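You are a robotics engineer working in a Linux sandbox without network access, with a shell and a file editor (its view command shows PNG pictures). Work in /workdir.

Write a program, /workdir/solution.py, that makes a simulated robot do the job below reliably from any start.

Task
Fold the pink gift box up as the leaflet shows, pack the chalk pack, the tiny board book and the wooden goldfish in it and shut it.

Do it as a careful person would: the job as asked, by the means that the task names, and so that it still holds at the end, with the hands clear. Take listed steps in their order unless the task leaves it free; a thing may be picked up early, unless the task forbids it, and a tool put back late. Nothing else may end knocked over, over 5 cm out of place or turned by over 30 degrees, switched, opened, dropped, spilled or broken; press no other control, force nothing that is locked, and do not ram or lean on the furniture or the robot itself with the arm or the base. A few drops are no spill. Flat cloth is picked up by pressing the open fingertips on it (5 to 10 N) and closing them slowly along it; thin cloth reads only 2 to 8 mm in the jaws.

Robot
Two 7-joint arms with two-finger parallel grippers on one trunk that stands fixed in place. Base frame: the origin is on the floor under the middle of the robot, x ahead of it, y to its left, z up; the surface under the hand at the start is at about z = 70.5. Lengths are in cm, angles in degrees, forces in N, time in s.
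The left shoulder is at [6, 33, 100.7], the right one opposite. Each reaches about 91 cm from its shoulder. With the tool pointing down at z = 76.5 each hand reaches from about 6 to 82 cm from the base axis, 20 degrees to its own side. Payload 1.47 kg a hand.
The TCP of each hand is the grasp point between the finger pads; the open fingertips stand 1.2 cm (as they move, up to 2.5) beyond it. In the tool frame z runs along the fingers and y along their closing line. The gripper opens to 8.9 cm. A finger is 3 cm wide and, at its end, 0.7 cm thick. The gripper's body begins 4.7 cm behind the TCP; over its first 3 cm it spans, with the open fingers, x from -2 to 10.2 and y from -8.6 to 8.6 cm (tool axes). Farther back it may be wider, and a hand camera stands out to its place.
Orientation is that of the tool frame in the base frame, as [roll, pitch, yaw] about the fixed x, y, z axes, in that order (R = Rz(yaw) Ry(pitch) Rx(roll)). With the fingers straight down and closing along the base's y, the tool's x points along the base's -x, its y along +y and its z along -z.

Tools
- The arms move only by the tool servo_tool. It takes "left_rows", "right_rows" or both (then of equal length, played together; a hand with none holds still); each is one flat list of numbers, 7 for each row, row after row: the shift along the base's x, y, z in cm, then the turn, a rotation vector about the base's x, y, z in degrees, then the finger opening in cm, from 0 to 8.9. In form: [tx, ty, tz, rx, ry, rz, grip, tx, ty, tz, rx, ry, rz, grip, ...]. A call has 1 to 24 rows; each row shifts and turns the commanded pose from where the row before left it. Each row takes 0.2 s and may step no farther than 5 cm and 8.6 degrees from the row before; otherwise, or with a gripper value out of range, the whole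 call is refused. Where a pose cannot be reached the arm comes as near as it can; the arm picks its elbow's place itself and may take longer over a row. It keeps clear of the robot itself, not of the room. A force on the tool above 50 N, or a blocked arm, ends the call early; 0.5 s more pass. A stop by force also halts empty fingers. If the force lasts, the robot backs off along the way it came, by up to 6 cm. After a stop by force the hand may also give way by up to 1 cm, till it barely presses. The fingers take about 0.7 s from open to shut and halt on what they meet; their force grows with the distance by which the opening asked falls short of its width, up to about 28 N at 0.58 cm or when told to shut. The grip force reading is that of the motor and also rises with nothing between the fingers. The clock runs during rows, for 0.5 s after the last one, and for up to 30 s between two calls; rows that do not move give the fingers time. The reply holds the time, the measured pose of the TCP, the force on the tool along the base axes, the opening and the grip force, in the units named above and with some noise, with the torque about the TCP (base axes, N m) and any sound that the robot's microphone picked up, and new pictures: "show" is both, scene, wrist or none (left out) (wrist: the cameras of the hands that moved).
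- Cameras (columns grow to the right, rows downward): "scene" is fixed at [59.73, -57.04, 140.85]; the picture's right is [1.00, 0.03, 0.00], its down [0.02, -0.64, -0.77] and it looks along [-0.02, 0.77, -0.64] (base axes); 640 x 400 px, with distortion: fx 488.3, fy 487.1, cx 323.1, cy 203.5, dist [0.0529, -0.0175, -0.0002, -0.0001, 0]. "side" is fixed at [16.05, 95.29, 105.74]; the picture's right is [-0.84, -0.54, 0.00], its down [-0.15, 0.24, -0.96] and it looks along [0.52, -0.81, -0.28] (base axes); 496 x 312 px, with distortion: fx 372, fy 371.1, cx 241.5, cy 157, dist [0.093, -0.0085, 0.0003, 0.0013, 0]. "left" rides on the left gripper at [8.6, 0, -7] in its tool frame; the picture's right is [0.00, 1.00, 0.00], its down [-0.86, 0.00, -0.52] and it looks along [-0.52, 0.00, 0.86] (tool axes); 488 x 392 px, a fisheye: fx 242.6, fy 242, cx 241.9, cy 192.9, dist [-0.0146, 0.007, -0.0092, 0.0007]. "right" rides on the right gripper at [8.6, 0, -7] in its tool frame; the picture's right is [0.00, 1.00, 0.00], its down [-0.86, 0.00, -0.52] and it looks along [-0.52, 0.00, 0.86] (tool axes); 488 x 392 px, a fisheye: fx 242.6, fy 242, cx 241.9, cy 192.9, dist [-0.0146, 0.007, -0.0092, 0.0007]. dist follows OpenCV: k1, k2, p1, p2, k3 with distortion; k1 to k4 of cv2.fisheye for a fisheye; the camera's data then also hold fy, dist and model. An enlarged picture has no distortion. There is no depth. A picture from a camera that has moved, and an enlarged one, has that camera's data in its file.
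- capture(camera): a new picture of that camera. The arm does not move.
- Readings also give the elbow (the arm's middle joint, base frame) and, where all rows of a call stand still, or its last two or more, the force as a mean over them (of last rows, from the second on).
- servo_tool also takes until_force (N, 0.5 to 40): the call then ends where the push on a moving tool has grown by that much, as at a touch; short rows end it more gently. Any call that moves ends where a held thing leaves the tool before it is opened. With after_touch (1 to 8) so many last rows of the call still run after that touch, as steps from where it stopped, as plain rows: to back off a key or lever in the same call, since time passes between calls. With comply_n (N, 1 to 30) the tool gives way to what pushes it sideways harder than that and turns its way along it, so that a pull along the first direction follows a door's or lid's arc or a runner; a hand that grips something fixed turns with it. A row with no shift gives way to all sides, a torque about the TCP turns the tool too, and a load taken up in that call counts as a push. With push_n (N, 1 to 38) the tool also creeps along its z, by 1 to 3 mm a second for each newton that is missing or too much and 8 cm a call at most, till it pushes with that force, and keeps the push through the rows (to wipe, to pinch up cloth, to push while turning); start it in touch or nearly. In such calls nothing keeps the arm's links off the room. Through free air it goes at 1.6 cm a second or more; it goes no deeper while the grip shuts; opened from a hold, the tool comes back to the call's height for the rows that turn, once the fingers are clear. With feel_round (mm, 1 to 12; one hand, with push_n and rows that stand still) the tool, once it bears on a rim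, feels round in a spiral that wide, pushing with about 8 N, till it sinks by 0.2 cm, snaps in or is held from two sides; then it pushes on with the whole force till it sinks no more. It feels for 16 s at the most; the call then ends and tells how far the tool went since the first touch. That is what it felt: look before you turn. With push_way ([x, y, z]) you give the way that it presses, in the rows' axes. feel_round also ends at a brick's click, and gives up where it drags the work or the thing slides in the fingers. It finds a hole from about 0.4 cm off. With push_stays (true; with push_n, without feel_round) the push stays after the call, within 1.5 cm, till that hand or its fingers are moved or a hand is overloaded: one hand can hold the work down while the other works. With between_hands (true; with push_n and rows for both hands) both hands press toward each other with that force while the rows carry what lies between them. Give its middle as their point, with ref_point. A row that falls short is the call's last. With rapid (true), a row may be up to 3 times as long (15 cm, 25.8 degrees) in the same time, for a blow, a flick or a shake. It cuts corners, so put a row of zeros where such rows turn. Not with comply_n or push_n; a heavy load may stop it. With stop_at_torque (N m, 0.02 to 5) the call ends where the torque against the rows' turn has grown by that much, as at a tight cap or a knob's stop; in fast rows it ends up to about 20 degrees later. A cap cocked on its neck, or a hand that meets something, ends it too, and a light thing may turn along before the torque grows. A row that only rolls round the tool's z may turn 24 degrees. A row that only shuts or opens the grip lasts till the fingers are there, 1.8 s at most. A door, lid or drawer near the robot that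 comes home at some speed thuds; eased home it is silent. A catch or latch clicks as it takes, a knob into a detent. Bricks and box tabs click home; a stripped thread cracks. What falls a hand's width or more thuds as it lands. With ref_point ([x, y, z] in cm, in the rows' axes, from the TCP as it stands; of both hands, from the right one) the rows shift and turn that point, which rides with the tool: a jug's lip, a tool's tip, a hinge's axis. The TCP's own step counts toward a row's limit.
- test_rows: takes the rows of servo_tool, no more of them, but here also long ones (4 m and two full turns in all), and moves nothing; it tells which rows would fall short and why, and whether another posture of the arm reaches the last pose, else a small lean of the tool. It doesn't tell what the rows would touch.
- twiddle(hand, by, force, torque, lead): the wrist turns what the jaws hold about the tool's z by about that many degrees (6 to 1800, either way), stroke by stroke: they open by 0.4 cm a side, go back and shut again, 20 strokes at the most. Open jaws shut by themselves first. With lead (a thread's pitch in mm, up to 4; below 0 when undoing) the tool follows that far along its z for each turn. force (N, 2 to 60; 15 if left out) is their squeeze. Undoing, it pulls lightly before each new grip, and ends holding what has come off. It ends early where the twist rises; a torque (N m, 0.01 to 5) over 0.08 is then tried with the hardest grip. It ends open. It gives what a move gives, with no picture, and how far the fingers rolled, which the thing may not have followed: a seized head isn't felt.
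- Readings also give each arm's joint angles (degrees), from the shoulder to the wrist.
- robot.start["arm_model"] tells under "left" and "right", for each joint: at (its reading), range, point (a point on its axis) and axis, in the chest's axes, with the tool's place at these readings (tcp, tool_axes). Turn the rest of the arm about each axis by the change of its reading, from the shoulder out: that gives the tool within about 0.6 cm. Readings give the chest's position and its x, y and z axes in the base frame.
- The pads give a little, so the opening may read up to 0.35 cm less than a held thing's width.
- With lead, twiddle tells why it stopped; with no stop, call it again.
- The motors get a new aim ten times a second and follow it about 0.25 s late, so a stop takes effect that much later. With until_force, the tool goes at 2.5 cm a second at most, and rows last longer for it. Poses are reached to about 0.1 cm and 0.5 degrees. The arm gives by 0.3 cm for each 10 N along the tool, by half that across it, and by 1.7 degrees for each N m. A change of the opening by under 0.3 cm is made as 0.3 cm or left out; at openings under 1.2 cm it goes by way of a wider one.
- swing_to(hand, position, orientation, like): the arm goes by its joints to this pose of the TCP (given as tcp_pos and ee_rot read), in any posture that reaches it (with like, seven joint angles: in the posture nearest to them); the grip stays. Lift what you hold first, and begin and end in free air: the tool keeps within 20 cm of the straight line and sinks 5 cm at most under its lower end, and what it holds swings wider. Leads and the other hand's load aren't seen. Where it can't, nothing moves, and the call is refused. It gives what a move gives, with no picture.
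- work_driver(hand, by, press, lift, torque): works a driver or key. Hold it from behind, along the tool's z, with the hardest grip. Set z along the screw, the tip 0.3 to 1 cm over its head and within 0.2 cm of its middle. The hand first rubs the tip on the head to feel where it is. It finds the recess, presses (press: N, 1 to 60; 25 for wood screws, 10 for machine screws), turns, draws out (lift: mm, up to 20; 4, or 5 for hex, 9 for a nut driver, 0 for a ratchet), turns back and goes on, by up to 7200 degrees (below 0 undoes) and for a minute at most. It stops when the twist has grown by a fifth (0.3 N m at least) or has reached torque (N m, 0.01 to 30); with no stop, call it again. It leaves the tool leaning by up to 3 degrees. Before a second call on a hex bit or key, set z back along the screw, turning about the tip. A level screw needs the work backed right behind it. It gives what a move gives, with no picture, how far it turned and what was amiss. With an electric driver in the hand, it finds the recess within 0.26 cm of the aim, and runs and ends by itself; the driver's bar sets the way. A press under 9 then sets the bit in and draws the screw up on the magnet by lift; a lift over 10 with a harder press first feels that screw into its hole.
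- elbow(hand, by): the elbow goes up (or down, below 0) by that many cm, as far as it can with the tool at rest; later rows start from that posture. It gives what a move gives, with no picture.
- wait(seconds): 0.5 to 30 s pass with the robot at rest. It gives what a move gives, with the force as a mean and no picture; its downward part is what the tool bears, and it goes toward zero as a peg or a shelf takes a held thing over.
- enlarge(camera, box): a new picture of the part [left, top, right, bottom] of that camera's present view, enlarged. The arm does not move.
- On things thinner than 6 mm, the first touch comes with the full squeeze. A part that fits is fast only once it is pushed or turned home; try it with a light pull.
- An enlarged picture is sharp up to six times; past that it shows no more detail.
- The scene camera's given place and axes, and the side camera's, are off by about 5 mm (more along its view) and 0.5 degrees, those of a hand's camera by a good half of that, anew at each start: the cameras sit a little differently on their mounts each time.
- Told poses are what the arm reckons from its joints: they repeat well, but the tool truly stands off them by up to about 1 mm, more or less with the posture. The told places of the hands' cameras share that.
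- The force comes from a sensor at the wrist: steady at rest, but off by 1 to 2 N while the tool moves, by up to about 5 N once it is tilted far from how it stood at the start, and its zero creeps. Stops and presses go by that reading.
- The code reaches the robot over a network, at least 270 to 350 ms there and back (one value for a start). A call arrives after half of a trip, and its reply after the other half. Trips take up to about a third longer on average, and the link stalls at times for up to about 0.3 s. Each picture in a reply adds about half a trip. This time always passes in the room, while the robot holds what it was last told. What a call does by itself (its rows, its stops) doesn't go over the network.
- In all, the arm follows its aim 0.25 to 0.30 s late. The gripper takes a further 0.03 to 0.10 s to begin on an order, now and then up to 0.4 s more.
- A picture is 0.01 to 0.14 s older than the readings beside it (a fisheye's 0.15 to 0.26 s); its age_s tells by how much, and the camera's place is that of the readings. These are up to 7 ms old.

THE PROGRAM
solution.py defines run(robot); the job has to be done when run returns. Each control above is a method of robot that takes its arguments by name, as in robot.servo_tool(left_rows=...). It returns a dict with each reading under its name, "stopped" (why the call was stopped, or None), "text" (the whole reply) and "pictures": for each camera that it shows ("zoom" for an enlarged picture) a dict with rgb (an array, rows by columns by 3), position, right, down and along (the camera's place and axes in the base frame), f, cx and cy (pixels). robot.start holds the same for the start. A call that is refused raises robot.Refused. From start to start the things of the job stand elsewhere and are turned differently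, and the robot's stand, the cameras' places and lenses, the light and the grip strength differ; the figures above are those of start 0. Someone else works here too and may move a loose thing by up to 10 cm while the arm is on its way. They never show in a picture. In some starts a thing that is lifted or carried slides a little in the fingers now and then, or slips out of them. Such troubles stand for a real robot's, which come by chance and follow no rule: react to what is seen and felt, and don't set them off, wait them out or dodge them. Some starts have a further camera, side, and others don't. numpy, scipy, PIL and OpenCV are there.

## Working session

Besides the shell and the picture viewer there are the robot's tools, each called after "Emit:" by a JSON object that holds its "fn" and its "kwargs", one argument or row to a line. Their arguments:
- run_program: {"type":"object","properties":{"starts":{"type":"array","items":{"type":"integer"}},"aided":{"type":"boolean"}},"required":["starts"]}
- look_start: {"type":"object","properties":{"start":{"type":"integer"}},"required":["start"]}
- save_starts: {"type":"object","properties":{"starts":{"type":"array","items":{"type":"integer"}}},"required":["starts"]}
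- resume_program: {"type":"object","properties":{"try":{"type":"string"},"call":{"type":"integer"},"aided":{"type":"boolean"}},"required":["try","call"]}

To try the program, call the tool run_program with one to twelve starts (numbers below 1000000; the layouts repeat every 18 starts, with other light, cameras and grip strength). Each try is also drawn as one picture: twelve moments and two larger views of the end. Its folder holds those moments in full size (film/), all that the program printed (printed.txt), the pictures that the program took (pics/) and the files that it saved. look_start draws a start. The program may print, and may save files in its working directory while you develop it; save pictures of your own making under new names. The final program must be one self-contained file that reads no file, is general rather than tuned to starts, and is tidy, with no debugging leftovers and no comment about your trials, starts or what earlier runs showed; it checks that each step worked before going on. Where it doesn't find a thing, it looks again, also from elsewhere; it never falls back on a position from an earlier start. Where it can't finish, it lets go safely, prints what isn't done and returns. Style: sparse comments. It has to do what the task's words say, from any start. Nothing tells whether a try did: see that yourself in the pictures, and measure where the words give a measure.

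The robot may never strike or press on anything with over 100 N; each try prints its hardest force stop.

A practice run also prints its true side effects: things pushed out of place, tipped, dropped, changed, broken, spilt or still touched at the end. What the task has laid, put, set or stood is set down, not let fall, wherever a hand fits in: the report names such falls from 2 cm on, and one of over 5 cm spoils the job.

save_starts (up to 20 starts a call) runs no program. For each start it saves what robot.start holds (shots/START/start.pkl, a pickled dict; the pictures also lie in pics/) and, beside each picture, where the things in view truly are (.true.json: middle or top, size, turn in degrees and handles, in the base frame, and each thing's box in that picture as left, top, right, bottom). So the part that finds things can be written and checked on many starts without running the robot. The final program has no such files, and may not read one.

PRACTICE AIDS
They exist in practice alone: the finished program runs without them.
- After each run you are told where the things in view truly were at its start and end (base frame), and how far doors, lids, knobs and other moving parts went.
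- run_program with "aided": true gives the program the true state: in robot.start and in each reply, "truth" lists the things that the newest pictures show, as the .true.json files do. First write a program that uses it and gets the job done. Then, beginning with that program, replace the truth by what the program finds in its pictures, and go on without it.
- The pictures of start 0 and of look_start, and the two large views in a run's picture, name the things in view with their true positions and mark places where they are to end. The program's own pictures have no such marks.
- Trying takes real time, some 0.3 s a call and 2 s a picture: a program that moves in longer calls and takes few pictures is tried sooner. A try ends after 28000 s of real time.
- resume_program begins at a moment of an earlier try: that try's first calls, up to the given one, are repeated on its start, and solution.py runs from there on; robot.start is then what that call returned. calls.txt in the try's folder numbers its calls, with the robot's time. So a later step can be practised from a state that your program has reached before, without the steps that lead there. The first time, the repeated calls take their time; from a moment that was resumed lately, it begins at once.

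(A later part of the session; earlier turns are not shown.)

```bash
cd /workdir; ./lg 4 | cut -c1-260
```

```text
== runs/063_start0
calibrate 0.000 [57.04 28.58 20.13] err [-0.06 -0.02 -0.07] [ 0.11  0.04 -0.04  0.2   0.15  0.13] [-0.14 -0.03  0.26  0.4   0.14  0.3 ] 2.8s []
survey edge 41.25 tray [55.25 -6.25 90.    0.68] things cm2 799.625
# fold the front wall 0 n 5 t 17.2
  plan FOR_FRONT -1 [44.75 30.   30.  ] lack [0.] [0.] 0.6s
 look 1 n 12 [57.1 28.6 20.1] d [ 0.1  0.1 -0.1]  err [ 0.02  0.05 -0.16]  0.1s
 look 2 n 17 [45.3 30.7 31.8] d [0.6 0.7 1.8]  err [ 0.05  0.02 -0.1 ]  0.2s
 look 3 n 25 [44.9 30.7 32. ] d [-0.5  0.   0.2]  err [-0.03 -0.06 -0.04]  0.2s
 look 4 n 30 [45.1 30.8 33.1] d [0.3 0.  1.1] front=81(80) err [-0.06 -0.04  0.03]  0.3s
# lift the lid 0 n 30 t 86.5
  plan FOR_BACK 1 [43.75 36.   12.  ] lack [0.] [0.] 0.7s
 look 5 n 36 [45.1 30.8 32.9] d [-0.1  0.1 -0.2] front=90(90) err [-0.04  0.05 -0.06]  0.2s
 look 6 n 40 [43.6 36.1 12.5] d [-0.1  0.1  0.5]  err [-0.06  0.06  0.32]  0.2s
 look 7 n 47 [44.  36.3 11.9] d [ 0.4  0.3 -0.6] front=81(80) err [ 0.    0.04 -0.13]  0.3s
 look 8 n 56 [44.  36.4 12.2] d [-0.   0.   0.3] lid=13(13) err [-0.04  0.06  0.  ]  0.3s
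# lift the back wall 0 n 56 t 157.0
 look 9 n 63 [44.  36.3 12.1] d [ 0.  -0.1 -0.1]  err [-0.03  0.11 -0.06]  0.2s
 look 10 n 69 [44.  36.3 11.8] d [ 0.1  0.  -0.3] back=25(24) lid=17(18) err [ 0.02  0.14 -0.26]  0.5s
# fold the back wall 0 n 69 t 201.6
 look 11 n 76 [44.  36.1 12. ] d [-0.1 -0.2  0.2]  err [ 0.07  0.11 -0.32]  0.3s
 look 12 n 84 [43.9 36.1 11.9] d [-0.1  0.  -0.1] back=84(85) front=73(73) lid=27(26) err [ 0.01  0.12 -0.45]  1.8s
# fold the right ears 0 n 84 t 258.9
  plan FOR_EARS -1 [ 48.75  36.   -12.  ] lack [0.] [0.] 0.6s
 look 13 n 90 [44.  35.9 11.9] d [ 0.1 -0.2  0. ] back=82(82) front=90(90) err [ 0.01  0.09 -0.15]  0.4s
 look 14 n 93 [ 48.5  36.  -11.5] d [-0.2  0.   0.5]  err [-0.09  0.11  0.22]  0.4s
 look 15 n 101 [ 48.8  36.3 -11.8] d [ 0.3  0.2 -0.2] back=71(71) rbe=83(81) rfe=91(87) err [-0.1   0.15  0.05]  0.6s
# fold the left ears 0 n 101 t 319.4
  plan FOR_EARS 1 [48.75 36.   18.  ] lack [0.] [0.] 0.6s
 look 16 n 104 [48.7 35.8 18. ] d [-0.1 -0.2 -0. ]  err [-0.12  0.1  -0.15]  0.2s
 look 17 n 110 [48.7 35.6 17.2] d [ 0.1 -0.2 -0.8]  err [-0.06  0.05 -0.13]  0.2s
 look 18 n 119 [48.8 35.7 17. ] d [ 0.1  0.1 -0.2] back=69(69) lbe=86(84) lfe=91(86) err [-0.08 -0.   -0.65]  0.6s
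# square the lid 0 n 119 t 382.6
 look 19 n 128 [48.8 35.8 17. ] d [ 0.   0.1 -0. ] back=82(82) lid=-1(0) err [-0.05 -0.03 -0.13]  0.4s
# raise the left wall 0 n 128 t 406.9
 look 20 n 145 [48.9 35.8 17.1] d [0.  0.  0.1] li=23 lo=48 lt=30 err [ 0.07 -0.03 -0.64]  2.1s
   swing 146 look:1053 left [ 58  14 -45   3 -28 -18  24]
# lock the left wall 0 n 147 t 449.6
 look 21 n 163 [48.8 36.  17.4] d [-0.1  0.2  0.3] li=54(59) lo=50 lt=44 err [-0.01  0.07 -0.71]  2.2s
   swing 164 look:1053 left [-111  -76  128    4  -35  -26   30]
# lock the left wall 1 n 165 t 496.9
 look 22 n 181 [48.7 36.1 17.5] d [-0.1  0.1  0.1] li=53(59) lo=52 lt=47 err [ 0.08  0.07 -0.64]  1.7s
   swing 182 look:1053 left [-111  -76  128    4  -35  -26   29]
# lock the left wall 2 n 183 t 544.9
 look 23 n 199 [48.7 36.  17.5] d [-0. -0. -0.] li=51(59) lo=53 lt=52 err [-0.03  0.04 -0.36]  1.4s
   swing 200 look:1053 left [-112  -76  129    4  -35  -26   29]
# lock the left wall 3 n 201 t 591.8
 look 24 n 217 [48.6 36.  17.4] d [-0.1 -0.1 -0. ] li=58(59) lo=49 lt=50 err [-0.03 -0.01 -0.4 ]  2.4s
   swing 218 look:1053 left [-112  -76  128    4  -35  -26   29]
exit
END n 219 t 639.6
== runs/063_start10
calibrate 0.000 [61.68 17.15 17.98] err [ 0.08  0.15 -0.03] [-0.02  0.09  0.52 -0.19  0.14  0.09] [ 0.04  0.12 -0.2   0.17  0.08  0.03] 2.1s []
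survey edge 46.25 tray [ 63.25 -22.25  93.     0.55] things cm2 388.4375
# fold the front wall 0 n 5 t 16.6
  plan FOR_FRONT -1 [53.75 18.    6.  ] lack [0.] [0.] 0.5s
 look 1 n 12 [61.7 17.1 17.9] d [ 0.1 -0.  -0.1]  err [ 0.14  0.13 -0.1 ]  0.1s
 look 2 n 15 [53.9 17.8  7.9] d [ 0.2 -0.2  1.9]  err [ 0.11  0.13 -0.11]  0.2s
 look 3 n 23 [53.4 17.9  8. ] d [-0.5  0.1  0.1]  err [ 0.09  0.1  -0.05]  0.1s
 look 4 n 28 [53.7 17.9  9.2] d [ 0.3 -0.   1.2] front=81(80) err [ 0.12  0.16 -0.27]  0.4s
# lift the lid 0 n 28 t 80.9
  plan FOR_BACK 1 [48.75 20.    6.  ] lack [0.] [0.] 0.8s
 look 5 n 34 [53.9 18.   9. ] d [ 0.1  0.2 -0.2] front=90(90) err [ 0.07  0.11 -0.05]  0.1s
 look 6 n 36 [48.8 20.   6.1] d [0.1 0.  0.1]  err [ 0.2   0.22 -0.12]  0.1s
 look 7 n 43 [49.  20.3  6.3] d [0.2 0.3 0.2] front=81(80) err [ 0.12  0.19 -0.12]  0.3s
 look 8 n 52 [48.9 20.2  7.1] d [-0.1 -0.1  0.8] lid=12(12) err [ 0.1   0.23 -0.05]  0.4s
# lift the back wall 0 n 52 t 147.5
 look 9 n 59 [48.8 20.1  7.1] d [-0.1 -0.1  0. ]  err [ 0.02  0.23 -0.26]  0.2s
 look 10 n 65 [48.9 20.2  6.7] d [ 0.   0.  -0.4] back=24(24) lid=20(19) err [ 0.06  0.28 -0.14]  0.7s
# fold the back wall 0 n 65 t 192.1
 look 11 n 72 [48.7 20.   6.8] d [-0.1 -0.2  0. ]  err [0.02 0.28 0.03]  0.2s
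 look 12 n 80 [48.7 19.9  6.7] d [-0.  -0.  -0.1] back=85(86) front=77(76) lid=22(20) err [-0.02  0.24 -0.04]  0.8s
# fold the right ears 0 n 80 t 250.0
  plan FOR_EARS -1 [52.75 20.    0.  ] lack [0.] [0.] 0.6s
 look 13 n 86 [48.8 19.9  6.8] d [ 0.2 -0.1  0.1] back=84(84) front=90(90) err [ 0.05  0.16 -0.26]  0.4s
 look 14 n 89 [52.8 20.   0.1] d [0.  0.  0.1]  err [ 0.05  0.14 -0.38]  0.3s
 look 15 n 97 [52.9 20.  -0.2] d [ 0.1 -0.  -0.3] back=76(75) rbe=88(86) rfe=90(86) err [ 0.18  0.1  -0.17]  0.7s
# fold the left ears 0 n 97 t 312.1
  plan FOR_EARS 1 [53.75 18.    6.  ] lack [0.] [0.] 0.4s
 look 16 n 100 [53.7 18.   5.3] d [-0.1 -0.  -0.7]  err [ 0.18  0.26 -0.55]  0.2s
 look 17 n 106 [53.7 17.7  4.8] d [ 0.  -0.2 -0.5]  err [ 0.01  0.23 -0.4 ]  0.2s
 look 18 n 115 [53.9 17.9  5.2] d [0.2 0.1 0.4] back=71(71) lbe=86(84) lfe=89(85) err [-0.04  0.17 -0.15]  0.7s
   swing 116 look:1053 left [ 76  26 -59   4 -38 -24  29]
# square the lid 0 n 117 t 380.6
 look 19 n 126 [54.  17.9  5.1] d [ 0.1 -0.  -0.1] back=84(84) lid=-0(1) err [ 0.05  0.15 -0.4 ]  0.4s
# raise the left wall 0 n 126 t 403.4
 look 20 n 143 [53.9 17.8  5. ] d [-0.1 -0.1 -0.1] li=8 lo=47 lt=40 err [-0.01  0.15 -0.35]  1.0s
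# lock the left wall 0 n 143 t 440.3
 look 21 n 159 [54.  17.9  5. ] d [ 0.1  0.1 -0. ] li=52(47) lo=50 lt=48 err [ 0.08  0.18 -0.55]  2.0s
   swing 160 look:1053 left [-106  -59  121    4  -36  -22   27]
# lock the left wall 1 n 161 t 487.4
 look 22 n 177 [54.  17.8  4.9] d [ 0. -0. -0.] li=50(47) lo=51 lt=50 err [ 0.1   0.15 -0.58]  1.7s
   swing 178 look:1053 left [-106  -58  120    4  -36  -22   27]
# lock the left wall 2 n 179 t 533.2
 look 23 n 195 [54.  17.8  5. ] d [-0. -0.  0.] li=50(47) lo=51 lt=51 err [ 0.06  0.12 -0.24]  1.6s
   swing 196 look:1053 left [-106  -58  120    4  -36  -22   27]
# lock the left wall 3 n 197 t 577.9
 look 24 n 213 [53.9 17.8  4.9] d [-0.  -0.1 -0.1] li=41(47) lo=51 lt=59 err [ 0.01  0.16 -0.34]  2.6s
   swing 214 look:1053 left [-106  -59  120    4  -37  -23   27]
exit
END n 215 t 624.3
== runs/063_start16
   swing 4 survey:1014 left [-53  -5  55   1 -10  -3   7]
   swing 6 survey:1014 right [ 32 -13 -55   1  47  -2 -23]
calibrate 0.000 [46.31 30.28 10.52] err [ 0.11 -0.02  0.12] [ 0.29  0.38  0.38  0.17  0.23 -0.11] [-0.48 -0.22  0.16 -0.24  0.14 -0.14] 3.3s []
survey edge 36.25 tray [ 52.75 -22.75  87.     0.66] things cm2 1111.3125
  toy chalk pack n 2 [ 48.18 -28.85  81.87   7.71   4.28] ([47.8, -29.0, 71.9], 82)
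# fold the front wall 0 n 9 t 25.1
  plan FOR_FRONT -1 [42.75 20.   12.  ] lack [0.] [0.] 0.8s
 look 1 n 16 [46.4 30.3 10.6] d [ 0.1 -0.   0.1]  err [ 0.17 -0.02  0.15]  0.1s
 look 2 n 21 [43.  19.3 12.8] d [ 0.2 -0.7  0.8]  err [ 0.07 -0.2   0.16]  0.1s
 look 3 n 29 [43.  19.3 12.8] d [0. 0. 0.]  err [ 0.1  -0.07  0.28]  0.1s
 look 4 n 34 [43.2 19.3 13.9] d [0.2 0.  1.2] front=82(81) err [ 0.04 -0.06  0.12]  0.3s
# lift the lid 0 n 34 t 98.8
 look 5 n 41 [43.4 19.6 14.1] d [0.2 0.2 0.2]  err [ 0.12 -0.12 -0.08]  0.2s
 look 6 n 51 [43.2 19.5 14.8] d [-0.2 -0.   0.7] lid=12(11) err [ 0.03 -0.06  0.11]  0.4s
# lift the back wall 0 n 51 t 148.8
 look 7 n 58 [43.2 19.5 14.9] d [-0.  -0.   0.1]  err [ 0.01 -0.09  0.21]  0.1s
 look 8 n 63 [43.3 19.5 14.9] d [ 0.1  0.  -0.1] back=26(25) lid=16(16) err [ 0.08 -0.05 -0.04]  0.5s
# fold the back wall 0 n 63 t 191.6
 look 9 n 70 [43.2 19.4 14.8] d [-0.1 -0.1 -0. ]  err [ 0.06 -0.08  0.01]  0.2s
 look 10 n 78 [43.2 19.4 14.7] d [ 0.  -0.  -0.1] back=86(86) front=77(77) lid=20(19) err [ 0.08 -0.1  -0.08]  0.5s
# fold the right ears 0 n 78 t 249.6
  plan FOR_EARS -1 [ 43.75  24.   -12.  ] lack [0.] [0.] 0.6s
 look 11 n 84 [43.3 19.4 14.6] d [ 0.1 -0.  -0.2] back=83(83) front=90(90) err [ 0.06 -0.13  0.2 ]  0.4s
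 look 12 n 87 [ 43.8  24.  -12.1] d [ 0.   0.  -0.1]  err [ 0.1  -0.06  0.28]  0.4s
   ! 94 look/views:984 ['right hand out of reach, approached as far as the arm can: row 10 (row 10: joint 1 at its end (1 is at the shoulder); short by 0.5']
fold the right ears: the right hand can't reach
   ! 99 look/views:984 ['right hand out of reach, approached as far as the arm can: row 1 (row 1: joint 1 at its end (1 is at the shoulder); short by 0.7 c']
Not done: the right hand can't reach
END n 101 t 328.0
== runs/063_start7
calibrate 0.000 [ 59.48  21.87 -38.48] err [-0.02  0.17  0.02] [0.12 0.26 0.67 0.63 0.33 0.06] [-0.15 -0.19  0.49 -0.24  0.61  0.03] 2.7s []
survey edge 41.0 tray [ 57.  -23.   93.    0.6] things cm2 629.9375
  toy wooden goldfish n 2 [ 52.67 -16.76  93.18   7.03   3.52] ([52.5, -17.3, 71.9], 100)
  toy tiny board book n 2 [ 57.12 -27.85 104.04   5.21   5.15] ([57.1, -28.3, 71.9], 104)
# fold the front wall 0 n 5 t 16.4
  plan FOR_FRONT -1 [48.5 22.   0. ] lack [0.] [0.] 0.5s
 look 1 n 12 [ 59.6  21.9 -38.4] d [ 0.1 -0.   0.1]  err [0.12 0.16 0.04]  0.1s
 look 2 n 17 [ 49.8  23.5 -14.9] d [  1.3   1.5 -14.9]  err [-0.13  0.19  0.13]  0.3s
   swing 18 fold_front/bring/look:1053 right [ 53  -8 -60   0  22   1 -14]
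  plan FOR_FRONT -1 [48.5 24.   6. ] lack [0.] [0.] 0.5s
 look 3 n 23 [ 48.5  24.  -10.6] d [  0.   -0.  -16.6]  err [0.01 0.25 0.11]  0.3s
  plan FOR_FRONT -1 [48.5 24.   6. ] lack [0.] [0.] 0.5s
 look 4 n 27 [48.  23.8 -9.6] d [ -0.5  -0.2 -15.6]  err [-0.02  0.22  0.17]  0.3s
  plan FOR_FRONT -1 [48.5 24.   6. ] lack [0.] [0.] 0.5s
 look 5 n 30 [48.1 23.8 -9.3] d [ -0.4  -0.2 -15.3]  err [-0.03  0.25  0.1 ]  0.3s
fold the front wall: the box doesn't go where it is needed
 look 6 n 37 [48.  23.7 -9.3] d [-0.1 -0.1  0. ]  err [-0.09  0.2   0.07]  0.2s
   swing 38 look:1053 left [-65  19  54   0  37   1 -31]
# fold the front wall 1 n 39 t 84.3
  plan FOR_FRONT -1 [48.5 24.   6. ] lack [0.] [0.] 0.5s
 look 7 n 46 [48.  23.7 -9.2] d [0.  0.  0.1]  err [-0.09  0.21  0.24]  0.1s
 look 8 n 49 [48.1 23.7 -9. ] d [ -0.4  -0.3 -15. ]  err [-0.03  0.17  0.07]  0.3s
  plan FOR_FRONT -1 [48.5 24.   6. ] lack [0.] [0.] 0.6s
 look 9 n 52 [48.1 23.7 -9. ] d [ -0.4  -0.3 -15. ]  err [-0.03  0.18  0.13]  0.3s
  plan FOR_FRONT -1 [48.5 24.   6. ] lack [0.] [0.] 0.5s
 look 10 n 55 [48.1 23.7 -9. ] d [ -0.4  -0.3 -15. ]  err [-0.02  0.19  0.1 ]  0.3s
  plan FOR_FRONT -1 [48.5 24.   6. ] lack [0.] [0.] 0.5s
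 look 11 n 59 [48.  23.7 -9. ] d [ -0.5  -0.3 -15. ]  err [-0.06  0.2  -0.12]  0.3s
fold the front wall: the box doesn't go where it is needed
 look 12 n 65 [47.9 23.7 -8.9] d [-0.1  0.   0.1]  err [-0.08  0.13  0.07]  0.2s
# fold the front wall 2 n 65 t 131.8
  plan FOR_FRONT -1 [48.5 24.   6. ] lack [0.] [0.] 0.5s
 look 13 n 72 [47.9 23.8 -8.8] d [0.  0.  0.2]  err [-0.07  0.17  0.3 ]  0.1s
 look 14 n 75 [48.1 23.7 -8.4] d [ -0.4  -0.3 -14.4]  err [-0.04  0.2   0.09]  0.2s
 look 15 n 83 [48.1 23.7 -8.4] d [-0.  0. -0.]  err [-0.05  0.22  0.09]  0.1s
 look 16 n 88 [48.2 23.7 -7.9] d [ 0.2 -0.   0.5] front=80(80) err [-0.07  0.2  -0.  ]  0.4s
# lift the lid 0 n 88 t 191.9
 look 17 n 95 [48.4 23.9 -7.6] d [0.2 0.2 0.3]  err [ 0.1   0.09 -0.04]  0.2s
 look 18 n 104 [48.3 23.9 -7.1] d [-0.1  0.   0.5] lid=12(12) err [0.05 0.11 0.15]  0.3s
# lift the back wall 0 n 104 t 237.5
 look 19 n 111 [48.3 23.8 -7.1] d [-0.1 -0.1  0. ]  err [0.05 0.09 0.16]  0.2s
 look 20 n 117 [48.3 23.8 -7.4] d [ 0.   0.  -0.4] back=24(24) lid=18(17) err [ 0.    0.14 -0.23]  0.7s
# fold the back wall 0 n 117 t 281.5
 look 21 n 124 [48.1 23.7 -7.5] d [-0.2 -0.2 -0. ]  err [-0.06  0.08  0.07]  0.3s
 look 22 n 132 [48.1 23.7 -7.5] d [-0. -0. -0.] back=85(86) front=76(76) lid=22(21) err [-0.06  0.07  0.07]  0.5s
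# fold the right ears 0 n 132 t 338.3
 look 23 n 138 [48.1 23.8 -7.3] d [-0.   0.1  0.1] back=81(83) front=90(90) err [-0.06  0.32 -0.11]  0.3s
 look 24 n 146 [48.2 23.9 -7.3] d [0.1 0.  0.1] back=73(73) rbe=88(86) rfe=90(86) err [-0.05  0.27 -0.04]  0.7s
# fold the left ears 0 n 146 t 392.5
  plan FOR_EARS 1 [47.5 24.   0. ] lack [0.] [0.] 0.4s
 look 25 n 149 [47.5 23.9 -0.4] d [ 0.  -0.1 -0.4]  err [ 0.01  0.21 -0.43]  0.1s
 look 26 n 155 [47.5 23.5 -0.9] d [-0.1 -0.4 -0.4]  err [-0.05  0.   -0.53]  0.2s
 look 27 n 164 [47.7 23.7 -0.7] d [0.2 0.2 0.1] back=72(72) lbe=86(85) lfe=92(88) err [-0.   -0.04 -0.73]  0.8s
# square the lid 0 n 164 t 452.9
 look 28 n 173 [47.7 23.6 -0.8] d [-0.  -0.  -0.1] back=84(84) lid=2(4) err [-0.02 -0.07 -0.63]  0.5s
# raise the left wall 0 n 173 t 477.8
 look 29 n 190 [47.7 23.4 -0.9] d [ 0.  -0.2 -0. ] li=10 lo=47 lt=40 err [-0.01 -0.15 -0.66]  1.0s
# lock the left wall 0 n 190 t 514.2
 look 30 n 208 [47.8 23.5 -0.6] d [0.1 0.1 0.2] li=33(36) lo=52 lt=59 err [ 0.08 -0.06 -0.62]  1.7s
   swing 209 look:1053 left [  79  -46  -90   30 -156  118  159]
# lock the left wall 1 n 210 t 564.3
 look 31 n 226 [47.7 23.7 -0.3] d [-0.1  0.2  0.3] li=52(37) lo=51 lt=45 err [ 0.03 -0.06 -0.46] NET ['left inner']  1.7s
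   swing 227 look:1053 left [-111  -75  128    4  -35  -26   29]
# lock the left wall 2 n 228 t 609.7
 look 32 n 244 [47.6 23.7  0. ] d [-0.1  0.   0.3] li=55(40) lo=52 lt=44 err [ 0.09 -0.08 -0.84] NET ['left inner']  2.5s
   swing 245 look:1053 left [-112  -76  128    4  -35  -26   29]
# lock the left wall 3 n 246 t 655.6
 look 33 n 262 [47.6 23.3 -0.9] d [ 0.  -0.4 -0.9] li=48(40) lo=51 lt=51 err [ 0.04 -0.08 -0.86]  2.7s
   swing 263 look:1053 left [-112  -76  128    4  -35  -26   29]
exit
END n 264 t 701.9
```

```bash
cd /workdir; sed -n '86,101p' runs/063_start16/calls.txt | cut -c1-220; grep -A14 "look 12" runs/063_start16/trace.txt | cut -c1-330; echo; grep -A22 "# lock the left wall 0" runs/063_start10/trace.txt | cut -c1-250;  grep -A22 "# lock the left wall 0" runs/063_start0/trace.txt | cut -c1-250
```

```text
86 276.3 s servo_tool
87 277.1 s capture
88 280.1 s servo_tool
89 286.0 s servo_tool
90 291.8 s servo_tool
91 297.6 s servo_tool
92 303.9 s servo_tool
93 309.7 s servo_tool
94 313.2 s servo_tool
95 314.9 s servo_tool
96 316.5 s servo_tool
97 320.5 s servo_tool
98 323.8 s servo_tool
99 325.0 s servo_tool
100 326.7 s servo_tool
101 328.0 s servo_tool
 look 12 n 87 [ 43.8  24.  -12.1] d [ 0.   0.  -0.1]  err [ 0.1  -0.06  0.28]  0.4s
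     88 t280 fold_ears/steady/press:1106 L7 [-5.47  4.1   3.13] F[ 0 -1  8] w0.28 {'push_n': 9}  
     89 t286 look/views:984 L0 [-5.48  4.11  3.13] F[-1  0  7] w0.28 R24 [  5.99 -12.41   1.74] F[ 1  1 -1] w0.00   
     90 t292 look/views:984 L0 [-5.45  4.16  3.12] F[-1  1  9] w0.32 R24 [ 3.43 -5.53  2.23] F[0 2 0] w0.00   
     91 t298 look/views:984 L0 [-5.45  4.16  3.12] F[-1  1 11] w0.28 R24 [ -1.06 -18.98  11.95] F[ 0  2 -1] w0.00   
     92 t304 look/views:984 L0 [-5.46  4.16  3.12] F[1 1 7] w0.32 R24 [-1.7  -9.16  2.05] F[ 1  0 -1] w0.00   
     93 t310 look/views:984 L0 [-5.44  4.16  3.12] F[1 0 7] w0.28 R24 [ -2.98 -12.04   3.39] F[ 0  2 -1] w0.00   
   ! 94 look/views:984 ['right hand out of reach, approached as far as the arm can: row 10 (row 10: joint 1 at its end (1 is at the shoulder); short by 0.5']
     94 t313 look/views:984 L0 [-5.46  4.15  3.12] F[0 1 8] w0.28 R14 [ -4.46 -15.5   25.79] F[ 0  1 -1] w6.31   
fold the right ears: the right hand can't reach
     95 t315 retreat:1142 L0 [-5.47  4.16  3.12] F[ 1  0 10] w0.28 R2 [ -4.49 -15.89  26.54] F[ 0  1 -1] w8.88   
     96 t316 retreat/let_go/ease:1113 L3 [-5.55  4.05  3.2 ] F[0 0 1] w0.28   
     97 t320 retreat:1142 L13 [-5.58 19.06 12.01] F[0 1 1] w4.00   
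     98 t324 look/go_to_look:997 L7 [-5.12  8.99 27.84] F[0 0 0] w8.88   
   ! 99 look/views:984 ['right hand out of reach, approached as far as the arm can: row 1 (row 1: joint 1 at its end (1 is at the shoulder); short by 0.7 c']

# lock the left wall 0 n 143 t 440.3
     144 t448 lock_side:1369 L24 [-1.66 16.69  5.65] F[0 0 0] w1.57 R0 [-5.36 -3.87  2.97] F[-1 -2  9] w0.29   | li=11 lt=36 | d [ 0.  -0.2  0.5]
     146 t454 lock_side:1369 L24 [-1.46  7.63  6.14] F[ 0 -1  3] w2.93 R0 [-5.36 -3.86  2.96] F[-1 -1  9] w0.29   | lbe=90 lfe=90 li=21 lo=90 lt=68 | d [ 0.  -0.2  0.5]
     148 t457 lock_side:1369 L24 [-1.44  7.99  5.72] F[2 0 3] w2.09 R0 [-5.36 -3.85  2.95] F[-1 -1  8] w0.29  STOP | lbe=91 lfe=89 li=33 lo=89 lt=88 | d [ 0.  -0.2  0.5]
     150 t463 lock_side:1369 L24 [-1.5   8.06  3.05] F[-3 -5 16] w1.71 R0 [-5.34 -3.8   2.93] F[-1 -1  9] w0.29   | back=84 lbe=89 lfe=89 li=86 lo=89 lt=82 | d [ 0.  -0.1  0.3]
     152 t469 lock_side:1369 L24 [-0.99  8.53  7.77] F[1 0 0] w0.00 R0 [-5.3  -3.75  2.89] F[0 2 9] w0.29   | li=50 lo=52 lt=55 | d [ 0.  -0.1  0.4]
     154 t471 lock_side:1369 L5 [-1.03  8.47  6.49] F[0 0 3] w0.00 R0 [-5.31 -3.75  2.88] F[0 2 8] w0.29 {'until_force': 8}  | li=56 lo=51 lt=61 | d [ 0.  -0.1  0.4]
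     156 t475 lock_side:1371 L12 [-0.95  8.1   6.19] F[-6 -4 17] w0.00 R0 [-5.31 -3.75  2.87] F[0 1 9] w0.29 {'push_n': 19}  | lbe=93 li=71 lo=56 lt=48 | d [ 0.  -0.1  0.4]
     158 t480 look/views:984 L18 [-5.21  8.89 26.6 ] F[ 0 -1  0] w8.87 R0 [-5.32 -3.76  2.86] F[0 1 9] w0.29   
 look 21 n 159 [54.  17.9  5. ] d [ 0.1  0.1 -0. ] li=52(47) lo=50 lt=48 err [ 0.08  0.18 -0.55]  2.0s
   swing 160 look:1053 left [-106  -59  121    4  -36  -22   27]
     160 t486 look:1053 L0 [-5.42  8.79 26.64] F[0 0 0] w8.87 R0 [-5.43 -3.92  2.84] F[ 0 -1  9] w0.29   
     161 t487 look:1053 L2 [-5.39  8.78 26.64] F[0 0 0] w8.87 R0 [-5.45 -3.91  2.83] F[0 1 8] w0.29   
# lock the left wall 1 n 161 t 487.4
     162 t493 lock_side:1369 L24 [-1.7  16.25  6.02] F[0 0 0] w2.35 R0 [-5.47 -3.93  2.82] F[0 2 8] w0.29   | lbe=84 lt=51 | d [-0.1 -0.3  0.4]
     164 t499 lock_side:1369 L24 [-1.3   7.86  6.26] F[2 0 4] w2.99 R0 [-5.44 -3.98  2.8 ] F[ 0 -1  9] w0.29   | lbe=88 lfe=89 li=41 lo=83 lt=70 | d [-0.1 -0.3  0.4]
     166 t505 lock_side:1369 L24 [-0.94  7.86  3.93] F[ 1 -2 25] w3.19 R0 [-5.44 -3.97  2.79] F[0 0 8] w0.29   | lbe=92 lfe=90 li=74 lo=90 lt=88 | d [-0.1 -0.3  0.2]
     168 t512 lock_side:1369 L24 [-1.93  8.4   7.84] F[0 0 0] w1.33 R0 [-5.52 -3.78  2.75] F[0 3 9] w0.29   | lbe=84 li=50 lo=53 lt=55 | d [-0.2 -0.2  0.4]
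     170 t515 lock_side:1369 L6 [-0.92  8.45  7.84] F[1 0 0] w0.00 R0 [-5.5  -3.81  2.74] F[-1 -2 11] w0.29   | lbe=84 li=49 lo=53 lt=55 | d [-0.1 -0.2  0.4]
     172 t518 lock_side:1369 L5 [-0.97  8.45  6.55] F[1 0 1] w0.00 R0 [-5.49 -3.82  2.72] F[-1  1  8] w0.29 {'until_force': 8}  | li=55 lo=52 lt=62 | d [-0.1 -0.2  0.4]
     174 t521 lock_side:1371 L12 [-0.93  7.97  6.15] F[-7 -4 20] w0.00 R0 [-5.48 -3.82  2.73] F[-1  1  9] w0.29 {'push_n': 22}  | lbe=95 li=73 lo=57 lt=46 | d [-0.1 -0.2  0.4]
     176 t526 look/views:984 L18 [-5.07  8.84 26.58] F[1 0 0] w8.87 R0 [-5.43 -3.85  2.69] F[0 1 9] w0.29   
 look 22 n 177 [54.  17.8  4.9] d [ 0. -0. -0.] li=50(47) lo=51 lt=50 err [ 0.1   0.15 -0.58]  1.7s
# lock the left wall 0 n 147 t 449.6
     148 t455 lock_side:1369 L24 [-1.7  16.62  5.82] F[0 0 0] w1.92 R0 [-5.39 -4.    3.16] F[-2 -2 10] w0.28   |  | d [-0.1  0.   0.5]
     150 t462 lock_side:1369 L24 [-1.44  7.83  6.1 ] F[-1 -1  4] w2.80 R0 [-5.38 -4.    3.16] F[-1 -2  9] w0.28   | lbe=90 lfe=90 li=38 lo=90 lt=56 | d [0.  0.  0.6]
     152 t468 lock_side:1369 L24 [-1.46  8.22  2.95] F[-1 -1  8] w1.52 R0 [-5.38 -3.99  3.15] F[-1 -1  9] w0.28   | lbe=90 lfe=90 li=99 lo=90 lt=73 | d [-0.1  0.   0.5]
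     154 t475 lock_side:1369 L24 [-1.88  8.5   7.88] F[0 0 0] w1.44 R0 [-5.38 -3.87  3.11] F[0 0 9] w0.28   | li=64 lo=53 lt=42 | d [-0.1  0.1  0.8]
     156 t478 lock_side:1369 L6 [-0.99  8.56  7.88] F[0 0 0] w0.00 R0 [-5.39 -3.86  3.1 ] F[0 0 9] w0.32   | li=63 lo=52 lt=42 | d [-0.1  0.1  0.8]
     158 t480 lock_side:1369 L5 [-0.95  8.48  6.62] F[0 0 1] w0.00 R0 [-5.39 -3.86  3.1 ] F[0 0 9] w0.32 {'until_force': 8}  | li=73 lt=46 | d [-0.1  0.1  0.8]
     160 t484 lock_side:1371 L12 [-0.94  8.4   6.4 ] F[-7 -3 18] w0.00 R0 [-5.39 -3.86  3.1 ] F[0 0 9] w0.32 {'push_n': 19}  | lbe=87 li=82 lo=50 lt=37 | d [-0.1  0.1  0.8]
     162 t489 look/views:984 L18 [-5.13  8.97 27.01] F[0 0 0] w8.88 R0 [-5.38 -3.87  3.11] F[0 0 9] w0.28   
 look 21 n 163 [48.8 36.  17.4] d [-0.1  0.2  0.3] li=54(59) lo=50 lt=44 err [-0.01  0.07 -0.71]  2.2s
   swing 164 look:1053 left [-111  -76  128    4  -35  -26   30]
     164 t496 look:1053 L0 [-5.07  8.78 26.98] F[0 0 0] w8.88 R0 [-5.41 -4.08  3.11] F[-1 -1  9] w0.28   
     165 t497 look:1053 L2 [-5.06  8.78 26.99] F[0 0 0] w8.88 R0 [-5.41 -4.08  3.11] F[-1 -1  9] w0.28   
# lock the left wall 1 n 165 t 496.9
     166 t503 lock_side:1369 L24 [-1.54 15.88  5.45] F[0 0 0] w2.36 R0 [-5.41 -4.08  3.11] F[-1 -1  8] w0.28   | lbe=85 lt=40 | d [ 0.  -0.1  0.4]
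     168 t509 lock_side:1369 L24 [-1.33  8.05  6.08] F[2 0 4] w2.68 R0 [-5.41 -4.08  3.11] F[-1 -1  9] w0.28   | lbe=89 lfe=89 li=55 lo=87 lt=54 | d [ 0.  -0.1  0.5]
     170 t515 lock_side:1369 L24 [-0.86  8.2   3.61] F[ 7  2 21] w3.40 R0 [-5.42 -4.09  3.09] F[-1  0  8] w0.28   | lbe=90 lfe=91 li=99 lo=91 lt=73 | d [ 0.  -0.1  0.4]
     172 t521 lock_side:1369 L24 [-2.34  8.23  5.19] F[ 0 -2  3] w3.16 R0 [-5.52 -3.94  3.1 ] F[-1  1  8] w0.28  STOP | lbe=89 lfe=89 li=83 lo=87 lt=60 | d [-0.2  0.   0.8]
     174 t526 lock_side:1369 L16 [-0.99  8.58  7.75] F[0 0 0] w0.00 R0 [-5.5  -3.91  3.09] F[-2  1  9] w0.28   | lbe=85 li=62 lo=53 | d [-0.2  0.   0.4]
     176 t529 lock_side:1369 L5 [-0.96  8.56  6.57] F[-2  0  3] w0.00 R0 [-5.5  -3.91  3.09] F[-1  1  8] w0.28 {'until_force': 8}  | li=71 lt=47 | d [-0.2  0.   0.4]
     178 t532 lock_side:1371 L12 [-0.92  8.27  6.26] F[-7 -5 20] w0.00 R0 [-5.51 -3.91  3.09] F[-1  2  9] w0.28 {'push_n': 22}  | lbe=91 li=83 lo=54 lt=36 | d [-0.2  0.   0.4]
     180 t538 look/views:984 L18 [-5.07  8.97 26.77] F[ 0 -1  0] w8.84 R0 [-5.48 -3.92  3.09] F[-2  1  9] w0.28   
 look 22 n 181 [48.7 36.1 17.5] d [-0.1  0.1  0.1] li=53(59) lo=52 lt=47 err [ 0.08  0.07 -0.64]  1.7s
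```

```bash
cd /workdir; grep -n -A16 "^def side_angles" src_v4/c_ways.py | head -8; grep -A13 "^def side_fork_way" src_v4/c_ways.py; grep -A32 "def lock_side" src_v4/d_ops.py; grep -A14 "# lock the .* wall 0" runs/059_start3/trace.txt | cut -c1-250
```

```text
100:def side_angles(a, b):
101-    top = np.interp(b, [0, 26, 48, 115, 162, 180], [0, 14, 27, 97, 97, 82])
102-    return {"left outer": a, "left top": top, "left inner": b - top}
103-
104-
105-def side_way(a, b, depth):
106-    """The outer pad behind the inner wall, with the outer wall raised by a and the inner one by b more."""
107-    edge, axes = outside_at("left inner", side_angles(a, b), -1.5, 20.82)
def side_fork_way(a, b):
    """The inner finger rolls the inner wall over while the outer one backs the outer wall."""
    reach = np.interp(b, [90, 150, 180], [2.8, 4.2, 3.55])
    point, axes = outside_at("left inner", side_angles(a, b), -1.5, 15.31 + reach)
    out = np.interp(a + b, [140, 180, 225], [36, 25, 0])
    R = side_tool(out, np.interp(out, [10, 36], [24, 15]))
    point = point - 1.3 * abs(R[:, 0] @ axes[:, 2]) * axes[:, 2]
    outer = np.interp(b, [50, 90, 120, 180], [10.4, 9.4, 9.15, 8.97]) + 8 * cosd(a)
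    return tips_at(point, R, min(4.5, (outer - point[1]) / cosd(out)), -V)


def stow_pose(u, v, height, lean, grip):
    return tips_at(vec(u, v, height), tool(180, lean, 180), grip)

    def lock_side(self, s, force):
        """Rolls the inner wall over the ears, squeezes the double wall and presses its tabs down into their slots."""
        self.steady(FOR_SIDE, s)
        a, b = self.angle("outer", side=s), self.angle("top", "inner", side=s) + 3
        self.expect_side(s, outer=90, top=88, inner=92)
        if a < 80 or b < 160:
            keys = [(a - 25, b), (a, b), (90, b + 15)]
            self.enter(s, side_fork_way(*keys[0]), 5, BESIDE)
            self.go(s, [side_fork_way(*key) for key in between(keys)], step=0.8)
            self.go(s, [side_fork_way(90, x) for x in span(b + 15, 180, 4.5)], step=0.45, rest=1)
            self.bot.grip(s, 0.0)
            self.bot.stay(s, 3)
            self.bot.grip(s, 3.0)
            self.go(s, [backed(self.planned(s), 2), shifted(backed(self.planned(s), 2), 3.5 * Z)], step=1.2)
            self.glide(s, shifted(SEAT, 1.5 * Z))
        else:
            self.enter(s, shifted(SEAT, 1.5 * Z), 3, BESIDE)
        if self.go(s, [shifted(SEAT, 0.2 * Z)], step=0.3, until_force=8) and tips_of(self.planned(s))[2] > 7.3:
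            raise Failed("the wall stands too high")
        self.bot.stay(s, 12, push_n=force, push_way=DOWN)
        height = (self.bot.pose(s)[0] - self.box.world([SEAT], s)[0][0])[2]
        self.lift(s, 2)
        self.leave(s, 4, BESIDE)
        if -0.7 < height < -0.05:
            self.seated.add(s)
            self.box.angles.update({HAND[s] + " top": 90, HAND[s] + " inner": 90, "back": 89})

    def fold_wing(self, s, top):
        self.bring(FOR_WING, s)
        if self.holder != -s or self.held_at is CLAMP:
            self.let_go()
            pose = lid_grip(self.angle("back"), self.angle("lid"), 35)
            self.pinch(-s, pose, 6.0, ABOVE)
# lock the left wall 0 n 169 t 503.6
     170 t511 lock_side:1325 L24 [-1.91 17.5   5.85] F[-1  1  0] w2.65 R0 [-5.55 -3.86  3.06] F[-3 -1 10] w0.31   | li=13 lt=36 | d [-0.1 -0.1 -0.1]
     172 t517 lock_side:1325 L24 [-1.54  7.52  6.23] F[-1  2  0] w4.37 R0 [-5.54 -3.86  3.06] F[-3 -1 10] w0.31   | lbe=90 lfe=90 li=19 lo=90 lt=60 | d [-0.1 -0.1 -0.1]
     174 t524 lock_side:1325 L24 [-1.55  8.48  2.45] F[-1  2 -4] w0.94 R0 [-5.51 -3.88  3.06] F[-2 -2  9] w0.31   | lbe=90 lfe=90 li=109 lo=90 lt=71 | d [-0.1 -0.1 -0.2]
     176 t530 lock_side:1325 L24 [-1.45  8.49  7.93] F[-1  0  0] w0.39 R0 [-5.49 -3.85  3.03] F[-1 -1 10] w0.27   | lbe=90 lfe=90 li=108 lo=90 lt=71 | d [-0.1 -0.   0.3]
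     178 t533 lock_side:1325 L2 [-1.06  8.47  7.95] F[-1  1  0] w0.00 R0 [-5.49 -3.85  3.03] F[-1  0  9] w0.27   | lbe=90 lfe=90 li=108 lo=90 lt=71 | d [-0.1 -0.   0.3]
     180 t535 lock_side:1325 L5 [-1.05  8.49  6.6 ] F[-1  0  0] w0.00 R0 [-5.49 -3.85  3.03] F[-1  0  9] w0.27 {'until_force': 8}  | lbe=90 lfe=90 li=108 lo=90 lt=71 | d [-0.1 -0.   0.3]
   ! 182 lock_side:1327 ['heard: click, click']
     182 t539 lock_side:1327 L12 [-0.99  8.34  6.14] F[-6  0 16] w0.00 R0 [-5.49 -3.84  3.02] F[0 0 9] w0.27 {'push_n': 19}  | lbe=90 lfe=90 li=96 lo=90 lt=85 | d [-0.1 -0.   0.3]
     184 t544 look/views:945 L18 [-5.21  8.91 26.45] F[-1  0  0] w8.89 R0 [-5.49 -3.84  3.03] F[-1 -1  9] w0.27   
 look 23 n 185 [54.1 29.8 18.9] d [-0.1 -0.   0.3] back=90(88) lfe=91(90) li=92(95) lo=89 lt=96(85) err [ 0.    0.03 -0.23] NET ['left top']  0.9s
   swing 186 look:1010
     186 t550 look:1010 L0 [-5.14  8.94 26.49] F[-1  0  0] w8.89 R0 [-5.37 -3.81  3.03] F[-1 -1  9] w0.27   
     187 t552 look:1010 L2 [-5.12  8.91 26.5 ] F[-1  0  0] w8.89 R0 [-5.37 -3.81  3.03] F[-1 -1  9] w0.27   
# raise the right wall 0 n 187 t 551.6
--
# lock the right wall 0 n 223 t 621.8
     224 t634 lock_side:1325 L0 [-5.4   4.23  3.14] F[-1  1  9] w0.27 R24 [ -1.51 -14.76   6.45] F[0 0 0] w3.63   | ri=2 ro=48 rt=48 | d [ 0.   0.  -0.2]
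     226 t640 lock_side:1325 L0 [-5.4   4.22  3.14] F[-1  1  9] w0.27 R24 [-1.49 -7.12  4.74] F[0 0 3] w4.37   | rbe=90 rfe=90 ro=90 rt=99 | d [ 0.   0.  -0.2]
     228 t646 lock_side:1325 L0 [-5.36  4.15  3.12] F[-1  0  9] w0.27 R24 [-1.45 -8.62  2.51] F[ 1  1 -1] w3.04   | rbe=90 rfe=90 ri=100 ro=90 rt=79 | d [ 0.  -0.1 -0.4]
     230 t652 lock_side:1325 L0 [-5.38  4.06  3.12] F[0 0 8] w0.27 R19 [-0.97 -8.62  7.84] F[0 0 0] w0.00   | rbe=90 rfe=90 ri=99 ro=90 rt=80 | d [ 0.  -0.2 -0.4]
     232 t655 lock_side:1325 L0 [-5.38  4.06  3.12] F[ 0 -1  9] w0.27 R5 [-0.93 -8.65  6.58] F[0 0 0] w0.00 {'until_force': 8}  | rbe=90 rfe=90 ri=99 ro=90 rt=80 | d [ 0.  -0.2 -0.4]
   ! 234 lock_side:1327 ['heard: click, click']
     234 t658 lock_side:1327 L0 [-5.38  4.07  3.11] F[1 0 8] w0.27 R12 [-0.93 -8.48  6.05] F[-3 -5 16] w0.00 {'push_n': 19}  | rbe=90 rfe=90 ri=90 ro=91 rt=90 | d [ 0.  -0.2 -0.4]
     236 t664 look/views:945 L0 [-5.38  4.05  3.1 ] F[0 0 9] w0.27 R18 [  2.7  -10.05  25.9 ] F[0 1 0] w8.89   
 look 27 n 237 [ 53.8  30.1 -11.8] d [-0.2  0.  -0. ] rfe=88(90) ri=91 ro=91 rt=90 err [-0.19  0.25  0.22]  4.9s
   swing 238 look:1010
     238 t671 look:1010 L0 [-5.19  4.05  3.1 ] F[0 0 9] w0.27 R0 [  2.89 -10.07  25.97] F[0 0 0] w8.89   
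     239 t672 look:1010 L0 [-5.19  4.05  3.1 ] F[0 0 9] w0.27 R2 [  2.88 -10.08  25.93] F[0 0 0] w8.89   
# pack the chalk pack 0 n 239 t 672.4
  plan FOR_PACKING -1 [53.75 18.    0.  ] lack [0.] [0.] 0.9s
```

```bash
cd /workdir; ls runs | tail -22 | tr '\n' ' '; grep -A14 "# lock the .* wall 0" runs/059_start0/trace.txt | cut -c1-250; for d in runs/058*; do echo $d; grep -A14 "# lock the .* wall 0" $d/log.txt | cut -c1-200 | head -12; done; grep -A24 "# lock the left wall 0" runs/063_start7/trace.txt | cut -c1-250
```

```text
057_start2 057_start3 057_start4 057_start5 057_start6 057_start7 057_start8 058_start2 059_start0 059_start16 059_start3 059_start7 060_start2 061_start0 061_start10 061_start16 061_start7 062_start16 063_start0 063_start10 063_start16 063_start7 # lock the left wall 0 n 149 t 462.3
     150 t470 lock_side:1325 L24 [-1.9  17.38  5.89] F[0 0 0] w2.80 R0 [-5.39 -4.01  3.15] F[-2 -1  9] w0.28   | li=20 lt=31 | d [-0.   0.1  0.1]
     152 t476 lock_side:1325 L24 [-1.53  7.55  6.12] F[1 1 1] w4.60 R0 [-5.38 -4.    3.16] F[-2 -1  9] w0.28   | lbe=90 lfe=90 li=31 lo=90 lt=53 | d [-0.   0.1  0.2]
     154 t483 lock_side:1325 L24 [-1.47  8.54  2.39] F[ 0  0 -3] w0.92 R0 [-5.36 -4.01  3.17] F[-2 -2 10] w0.28   | lbe=90 lfe=90 li=113 lo=90 lt=67 | d [-0.   0.1  0.3]
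     156 t489 lock_side:1325 L24 [-1.35  8.49  7.9 ] F[0 0 0] w0.64 R0 [-5.33 -3.97  3.16] F[-2 -2 10] w0.28   | li=68 lo=53 lt=39 | d [-0.   0.1  0.2]
     158 t491 lock_side:1325 L2 [-1.02  8.49  7.9 ] F[0 0 0] w0.00 R0 [-5.33 -3.97  3.16] F[-1 -1  9] w0.28   | li=66 lo=51 lt=38 | d [-0.   0.1  0.2]
     160 t494 lock_side:1325 L5 [-1.04  8.44  6.6 ] F[0 0 1] w0.00 R0 [-5.33 -3.97  3.16] F[-1 -1  9] w0.28 {'until_force': 8}  | li=77 lt=42 | d [-0.   0.1  0.2]
     162 t497 lock_side:1327 L12 [-1.02  8.11  6.34] F[-6 -3 17] w0.00 R0 [-5.34 -3.97  3.16] F[0 0 8] w0.28 {'push_n': 19}  | lbe=94 li=83 lo=51 lt=37 | d [-0.   0.1  0.2]
     164 t502 look/views:945 L18 [-5.19  8.89 26.79] F[0 0 0] w8.88 R0 [-5.32 -3.96  3.15] F[-1 -1  9] w0.28   
 look 21 n 165 [48.7 35.8 16.9] d [ 0.  -0.   0.2] li=64(63) lo=47 lt=37 err [ 0.05 -0.07 -0.01]  2.2s
   swing 166 look:1010
     166 t509 look:1010 L0 [-5.19  8.89 26.87] F[0 0 0] w8.88 R0 [-5.38 -3.92  3.15] F[-1 -1  9] w0.28   
     167 t511 look:1010 L2 [-5.2   8.9  26.75] F[0 0 0] w8.88 R0 [-5.38 -3.92  3.15] F[-1 -1  9] w0.28   
# lock the left wall 1 n 167 t 510.7
     168 t516 lock_side:1325 L24 [-1.7  14.73  5.07] F[0 0 0] w4.52 R0 [-5.38 -3.92  3.14] F[-1 -1  9] w0.28   |  | d [-0.   0.1  0. ]
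runs/058_start2
# lock the left wall 0 n 190 t 514.2
     191 t522 lock_side:1369 L24 [-1.51 16.17  5.18] F[0 0 0] w1.64 R0 [-5.33 -3.58  2.79] F[-2 -1  9] w0.29   | lt=39 | d [0.  0.2 0.6]
     193 t528 lock_side:1369 L24 [-1.4   7.98  6.08] F[0 1 4] w2.52 R0 [-5.33 -3.57  2.77] F[-1  0  8] w0.29   | lbe=90 lfe=90 li=18 lo=90 lt=75 | d [0.1 0.2 0.6]
     195 t530 lock_side:1369 L24 [-1.37  8.05  5.68] F[0 0 3] w2.20 R0 [-5.33 -3.56  2.74] F[-1  0  8] w0.29  STOP | lbe=90 lfe=90 li=29 lo=90 lt=88 | d [0.1 0.2 0.5]
     197 t536 lock_side:1369 L24 [-1.42  8.11  3.19] F[-3 -2 20] w2.09 R0 [-5.34 -3.56  2.68] F[-1  0  9] w0.29   | back=85 lbe=89 lfe=89 li=65 lo=89 lt=96 | d [0.1 0.2 0.5]
     199 t543 lock_side:1369 L24 [-1.21  8.5   7.8 ] F[-1  0  1] w0.16 R0 [-5.37 -3.53  2.63] F[-1  0  8] w0.32   | li=39 lo=56 lt=64 | d [0.  0.2 0.9]
     201 t545 lock_side:1369 L1 [-0.98  8.54  7.77] F[0 0 0] w0.00 R0 [-5.36 -3.53  2.62] F[-1  1  7] w0.32   | li=39 lo=55 lt=64 | d [0.  0.2 0.9]
     203 t547 lock_side:1369 L5 [-0.99  8.51  6.52] F[ 0 -1  3] w0.00 R0 [-5.36 -3.52  2.59] F[0 0 7] w0.32 {'until_force': 8}  | li=44 lo=53 lt=72 | d [0.  0.2 0.6]
     205 t551 lock_side:1371 L12 [-0.99  8.11  6.13] F[-4 -4 17] w0.00 R0 [-5.34 -3.51  2.54] F[-1  0  9] w0.29 {'push_n': 19}  | lbe=93 li=62 lo=58 lt=56 | d [0.  0.2 0.6]
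     207 t556 look/views:984 L18 [-5.18  8.92 26.64] F[0 0 0] w8.84 R0 [-5.35 -3.5   2.52] F[-1  1  9] w0.29   
 look 30 n 208 [47.8 23.5 -0.6] d [0.1 0.1 0.2] li=33(36) lo=52 lt=59 err [ 0.08 -0.06 -0.62]  1.7s
   swing 209 look:1053 left [  79  -46  -90   30 -156  118  159]
     209 t563 look:1053 L0 [-5.31  8.89 26.65] F[0 0 0] w8.84 R0 [-5.47 -3.57  2.47] F[-1  1  9] w0.29   
     210 t564 look:1053 L2 [-5.29  8.86 26.64] F[0 0 0] w8.84 R0 [-5.47 -3.57  2.46] F[-1  2  8] w0.29   
# lock the left wall 1 n 210 t 564.3
     211 t570 lock_side:1369 L24 [-1.47 15.68  5.56] F[0 0 0] w2.36 R0 [-5.48 -3.59  2.42] F[0 1 8] w0.32   | lt=56 | d [-0.1  0.1  0.6]
     213 t576 lock_side:1369 L24 [-1.24  7.98  6.22] F[2 2 5] w2.68 R0 [-5.43 -3.6   2.35] F[-2  0  9] w0.29   | lbe=90 lfe=90 li=33 lo=90 lt=70 | d [-0.1  0.1  0.4]
     215 t582 lock_side:1369 L24 [-0.94  7.89  3.57] F[ 5 -1 20] w3.37 R0 [-5.46 -3.58  2.28] F[-2  0  9] w0.29   | lbe=90 lfe=89 li=65 lo=89 lt=94 | d [-0.1  0.1  0.6]
     217 t587 lock_side:1369 L24 [-2.28  8.16  5.46] F[-1 -2  4] w3.17 R0 [-5.54 -3.47  2.2 ] F[-1  2  9] w0.32  STOP | lbe=89 li=48 lo=87 lt=84 | d [-0.2  0.3  1. ]
     219 t592 lock_side:1369 L16 [-0.92  8.62  7.81] F[-1  0  1] w0.00 R0 [-5.5  -3.48  2.15] F[0 3 8] w0.32   | li=40 lo=56 lt=63 | d [-0.2  0.2  0.4]
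     221 t594 lock_side:1369 L5 [-0.98  8.6   6.59] F[-1  0  4] w0.00 R0 [-5.51 -3.48  2.16] F[-2  1  9] w0.29 {'until_force': 8}  | li=45 lo=54 lt=71 | d [-0.2  0.2  0.6]
     223 t598 lock_side:1371 L12 [-0.89  8.3   6.18] F[-7 -5 20] w0.00 R0 [-5.51 -3.46  2.1 ] F[-1  2  9] w0.29 {'push_n': 22}  | lbe=93 li=64 lo=58 lt=54 | d [-0.2  0.2  0.4]
     225 t603 look/views:984 L18 [-5.09  9.05 26.67] F[-1  0  1] w8.84 R0 [-5.51 -3.47  2.02] F[-1  2  9] w0.29   
 look 31 n 226 [47.7 23.7 -0.3] d [-0.1  0.2  0.3] li=52(37) lo=51 lt=45 err [ 0.03 -0.06 -0.46] NET ['left inner']  1.7s
   swing 227 look:1053 left [-111  -75  128    4  -35  -26   29]
```

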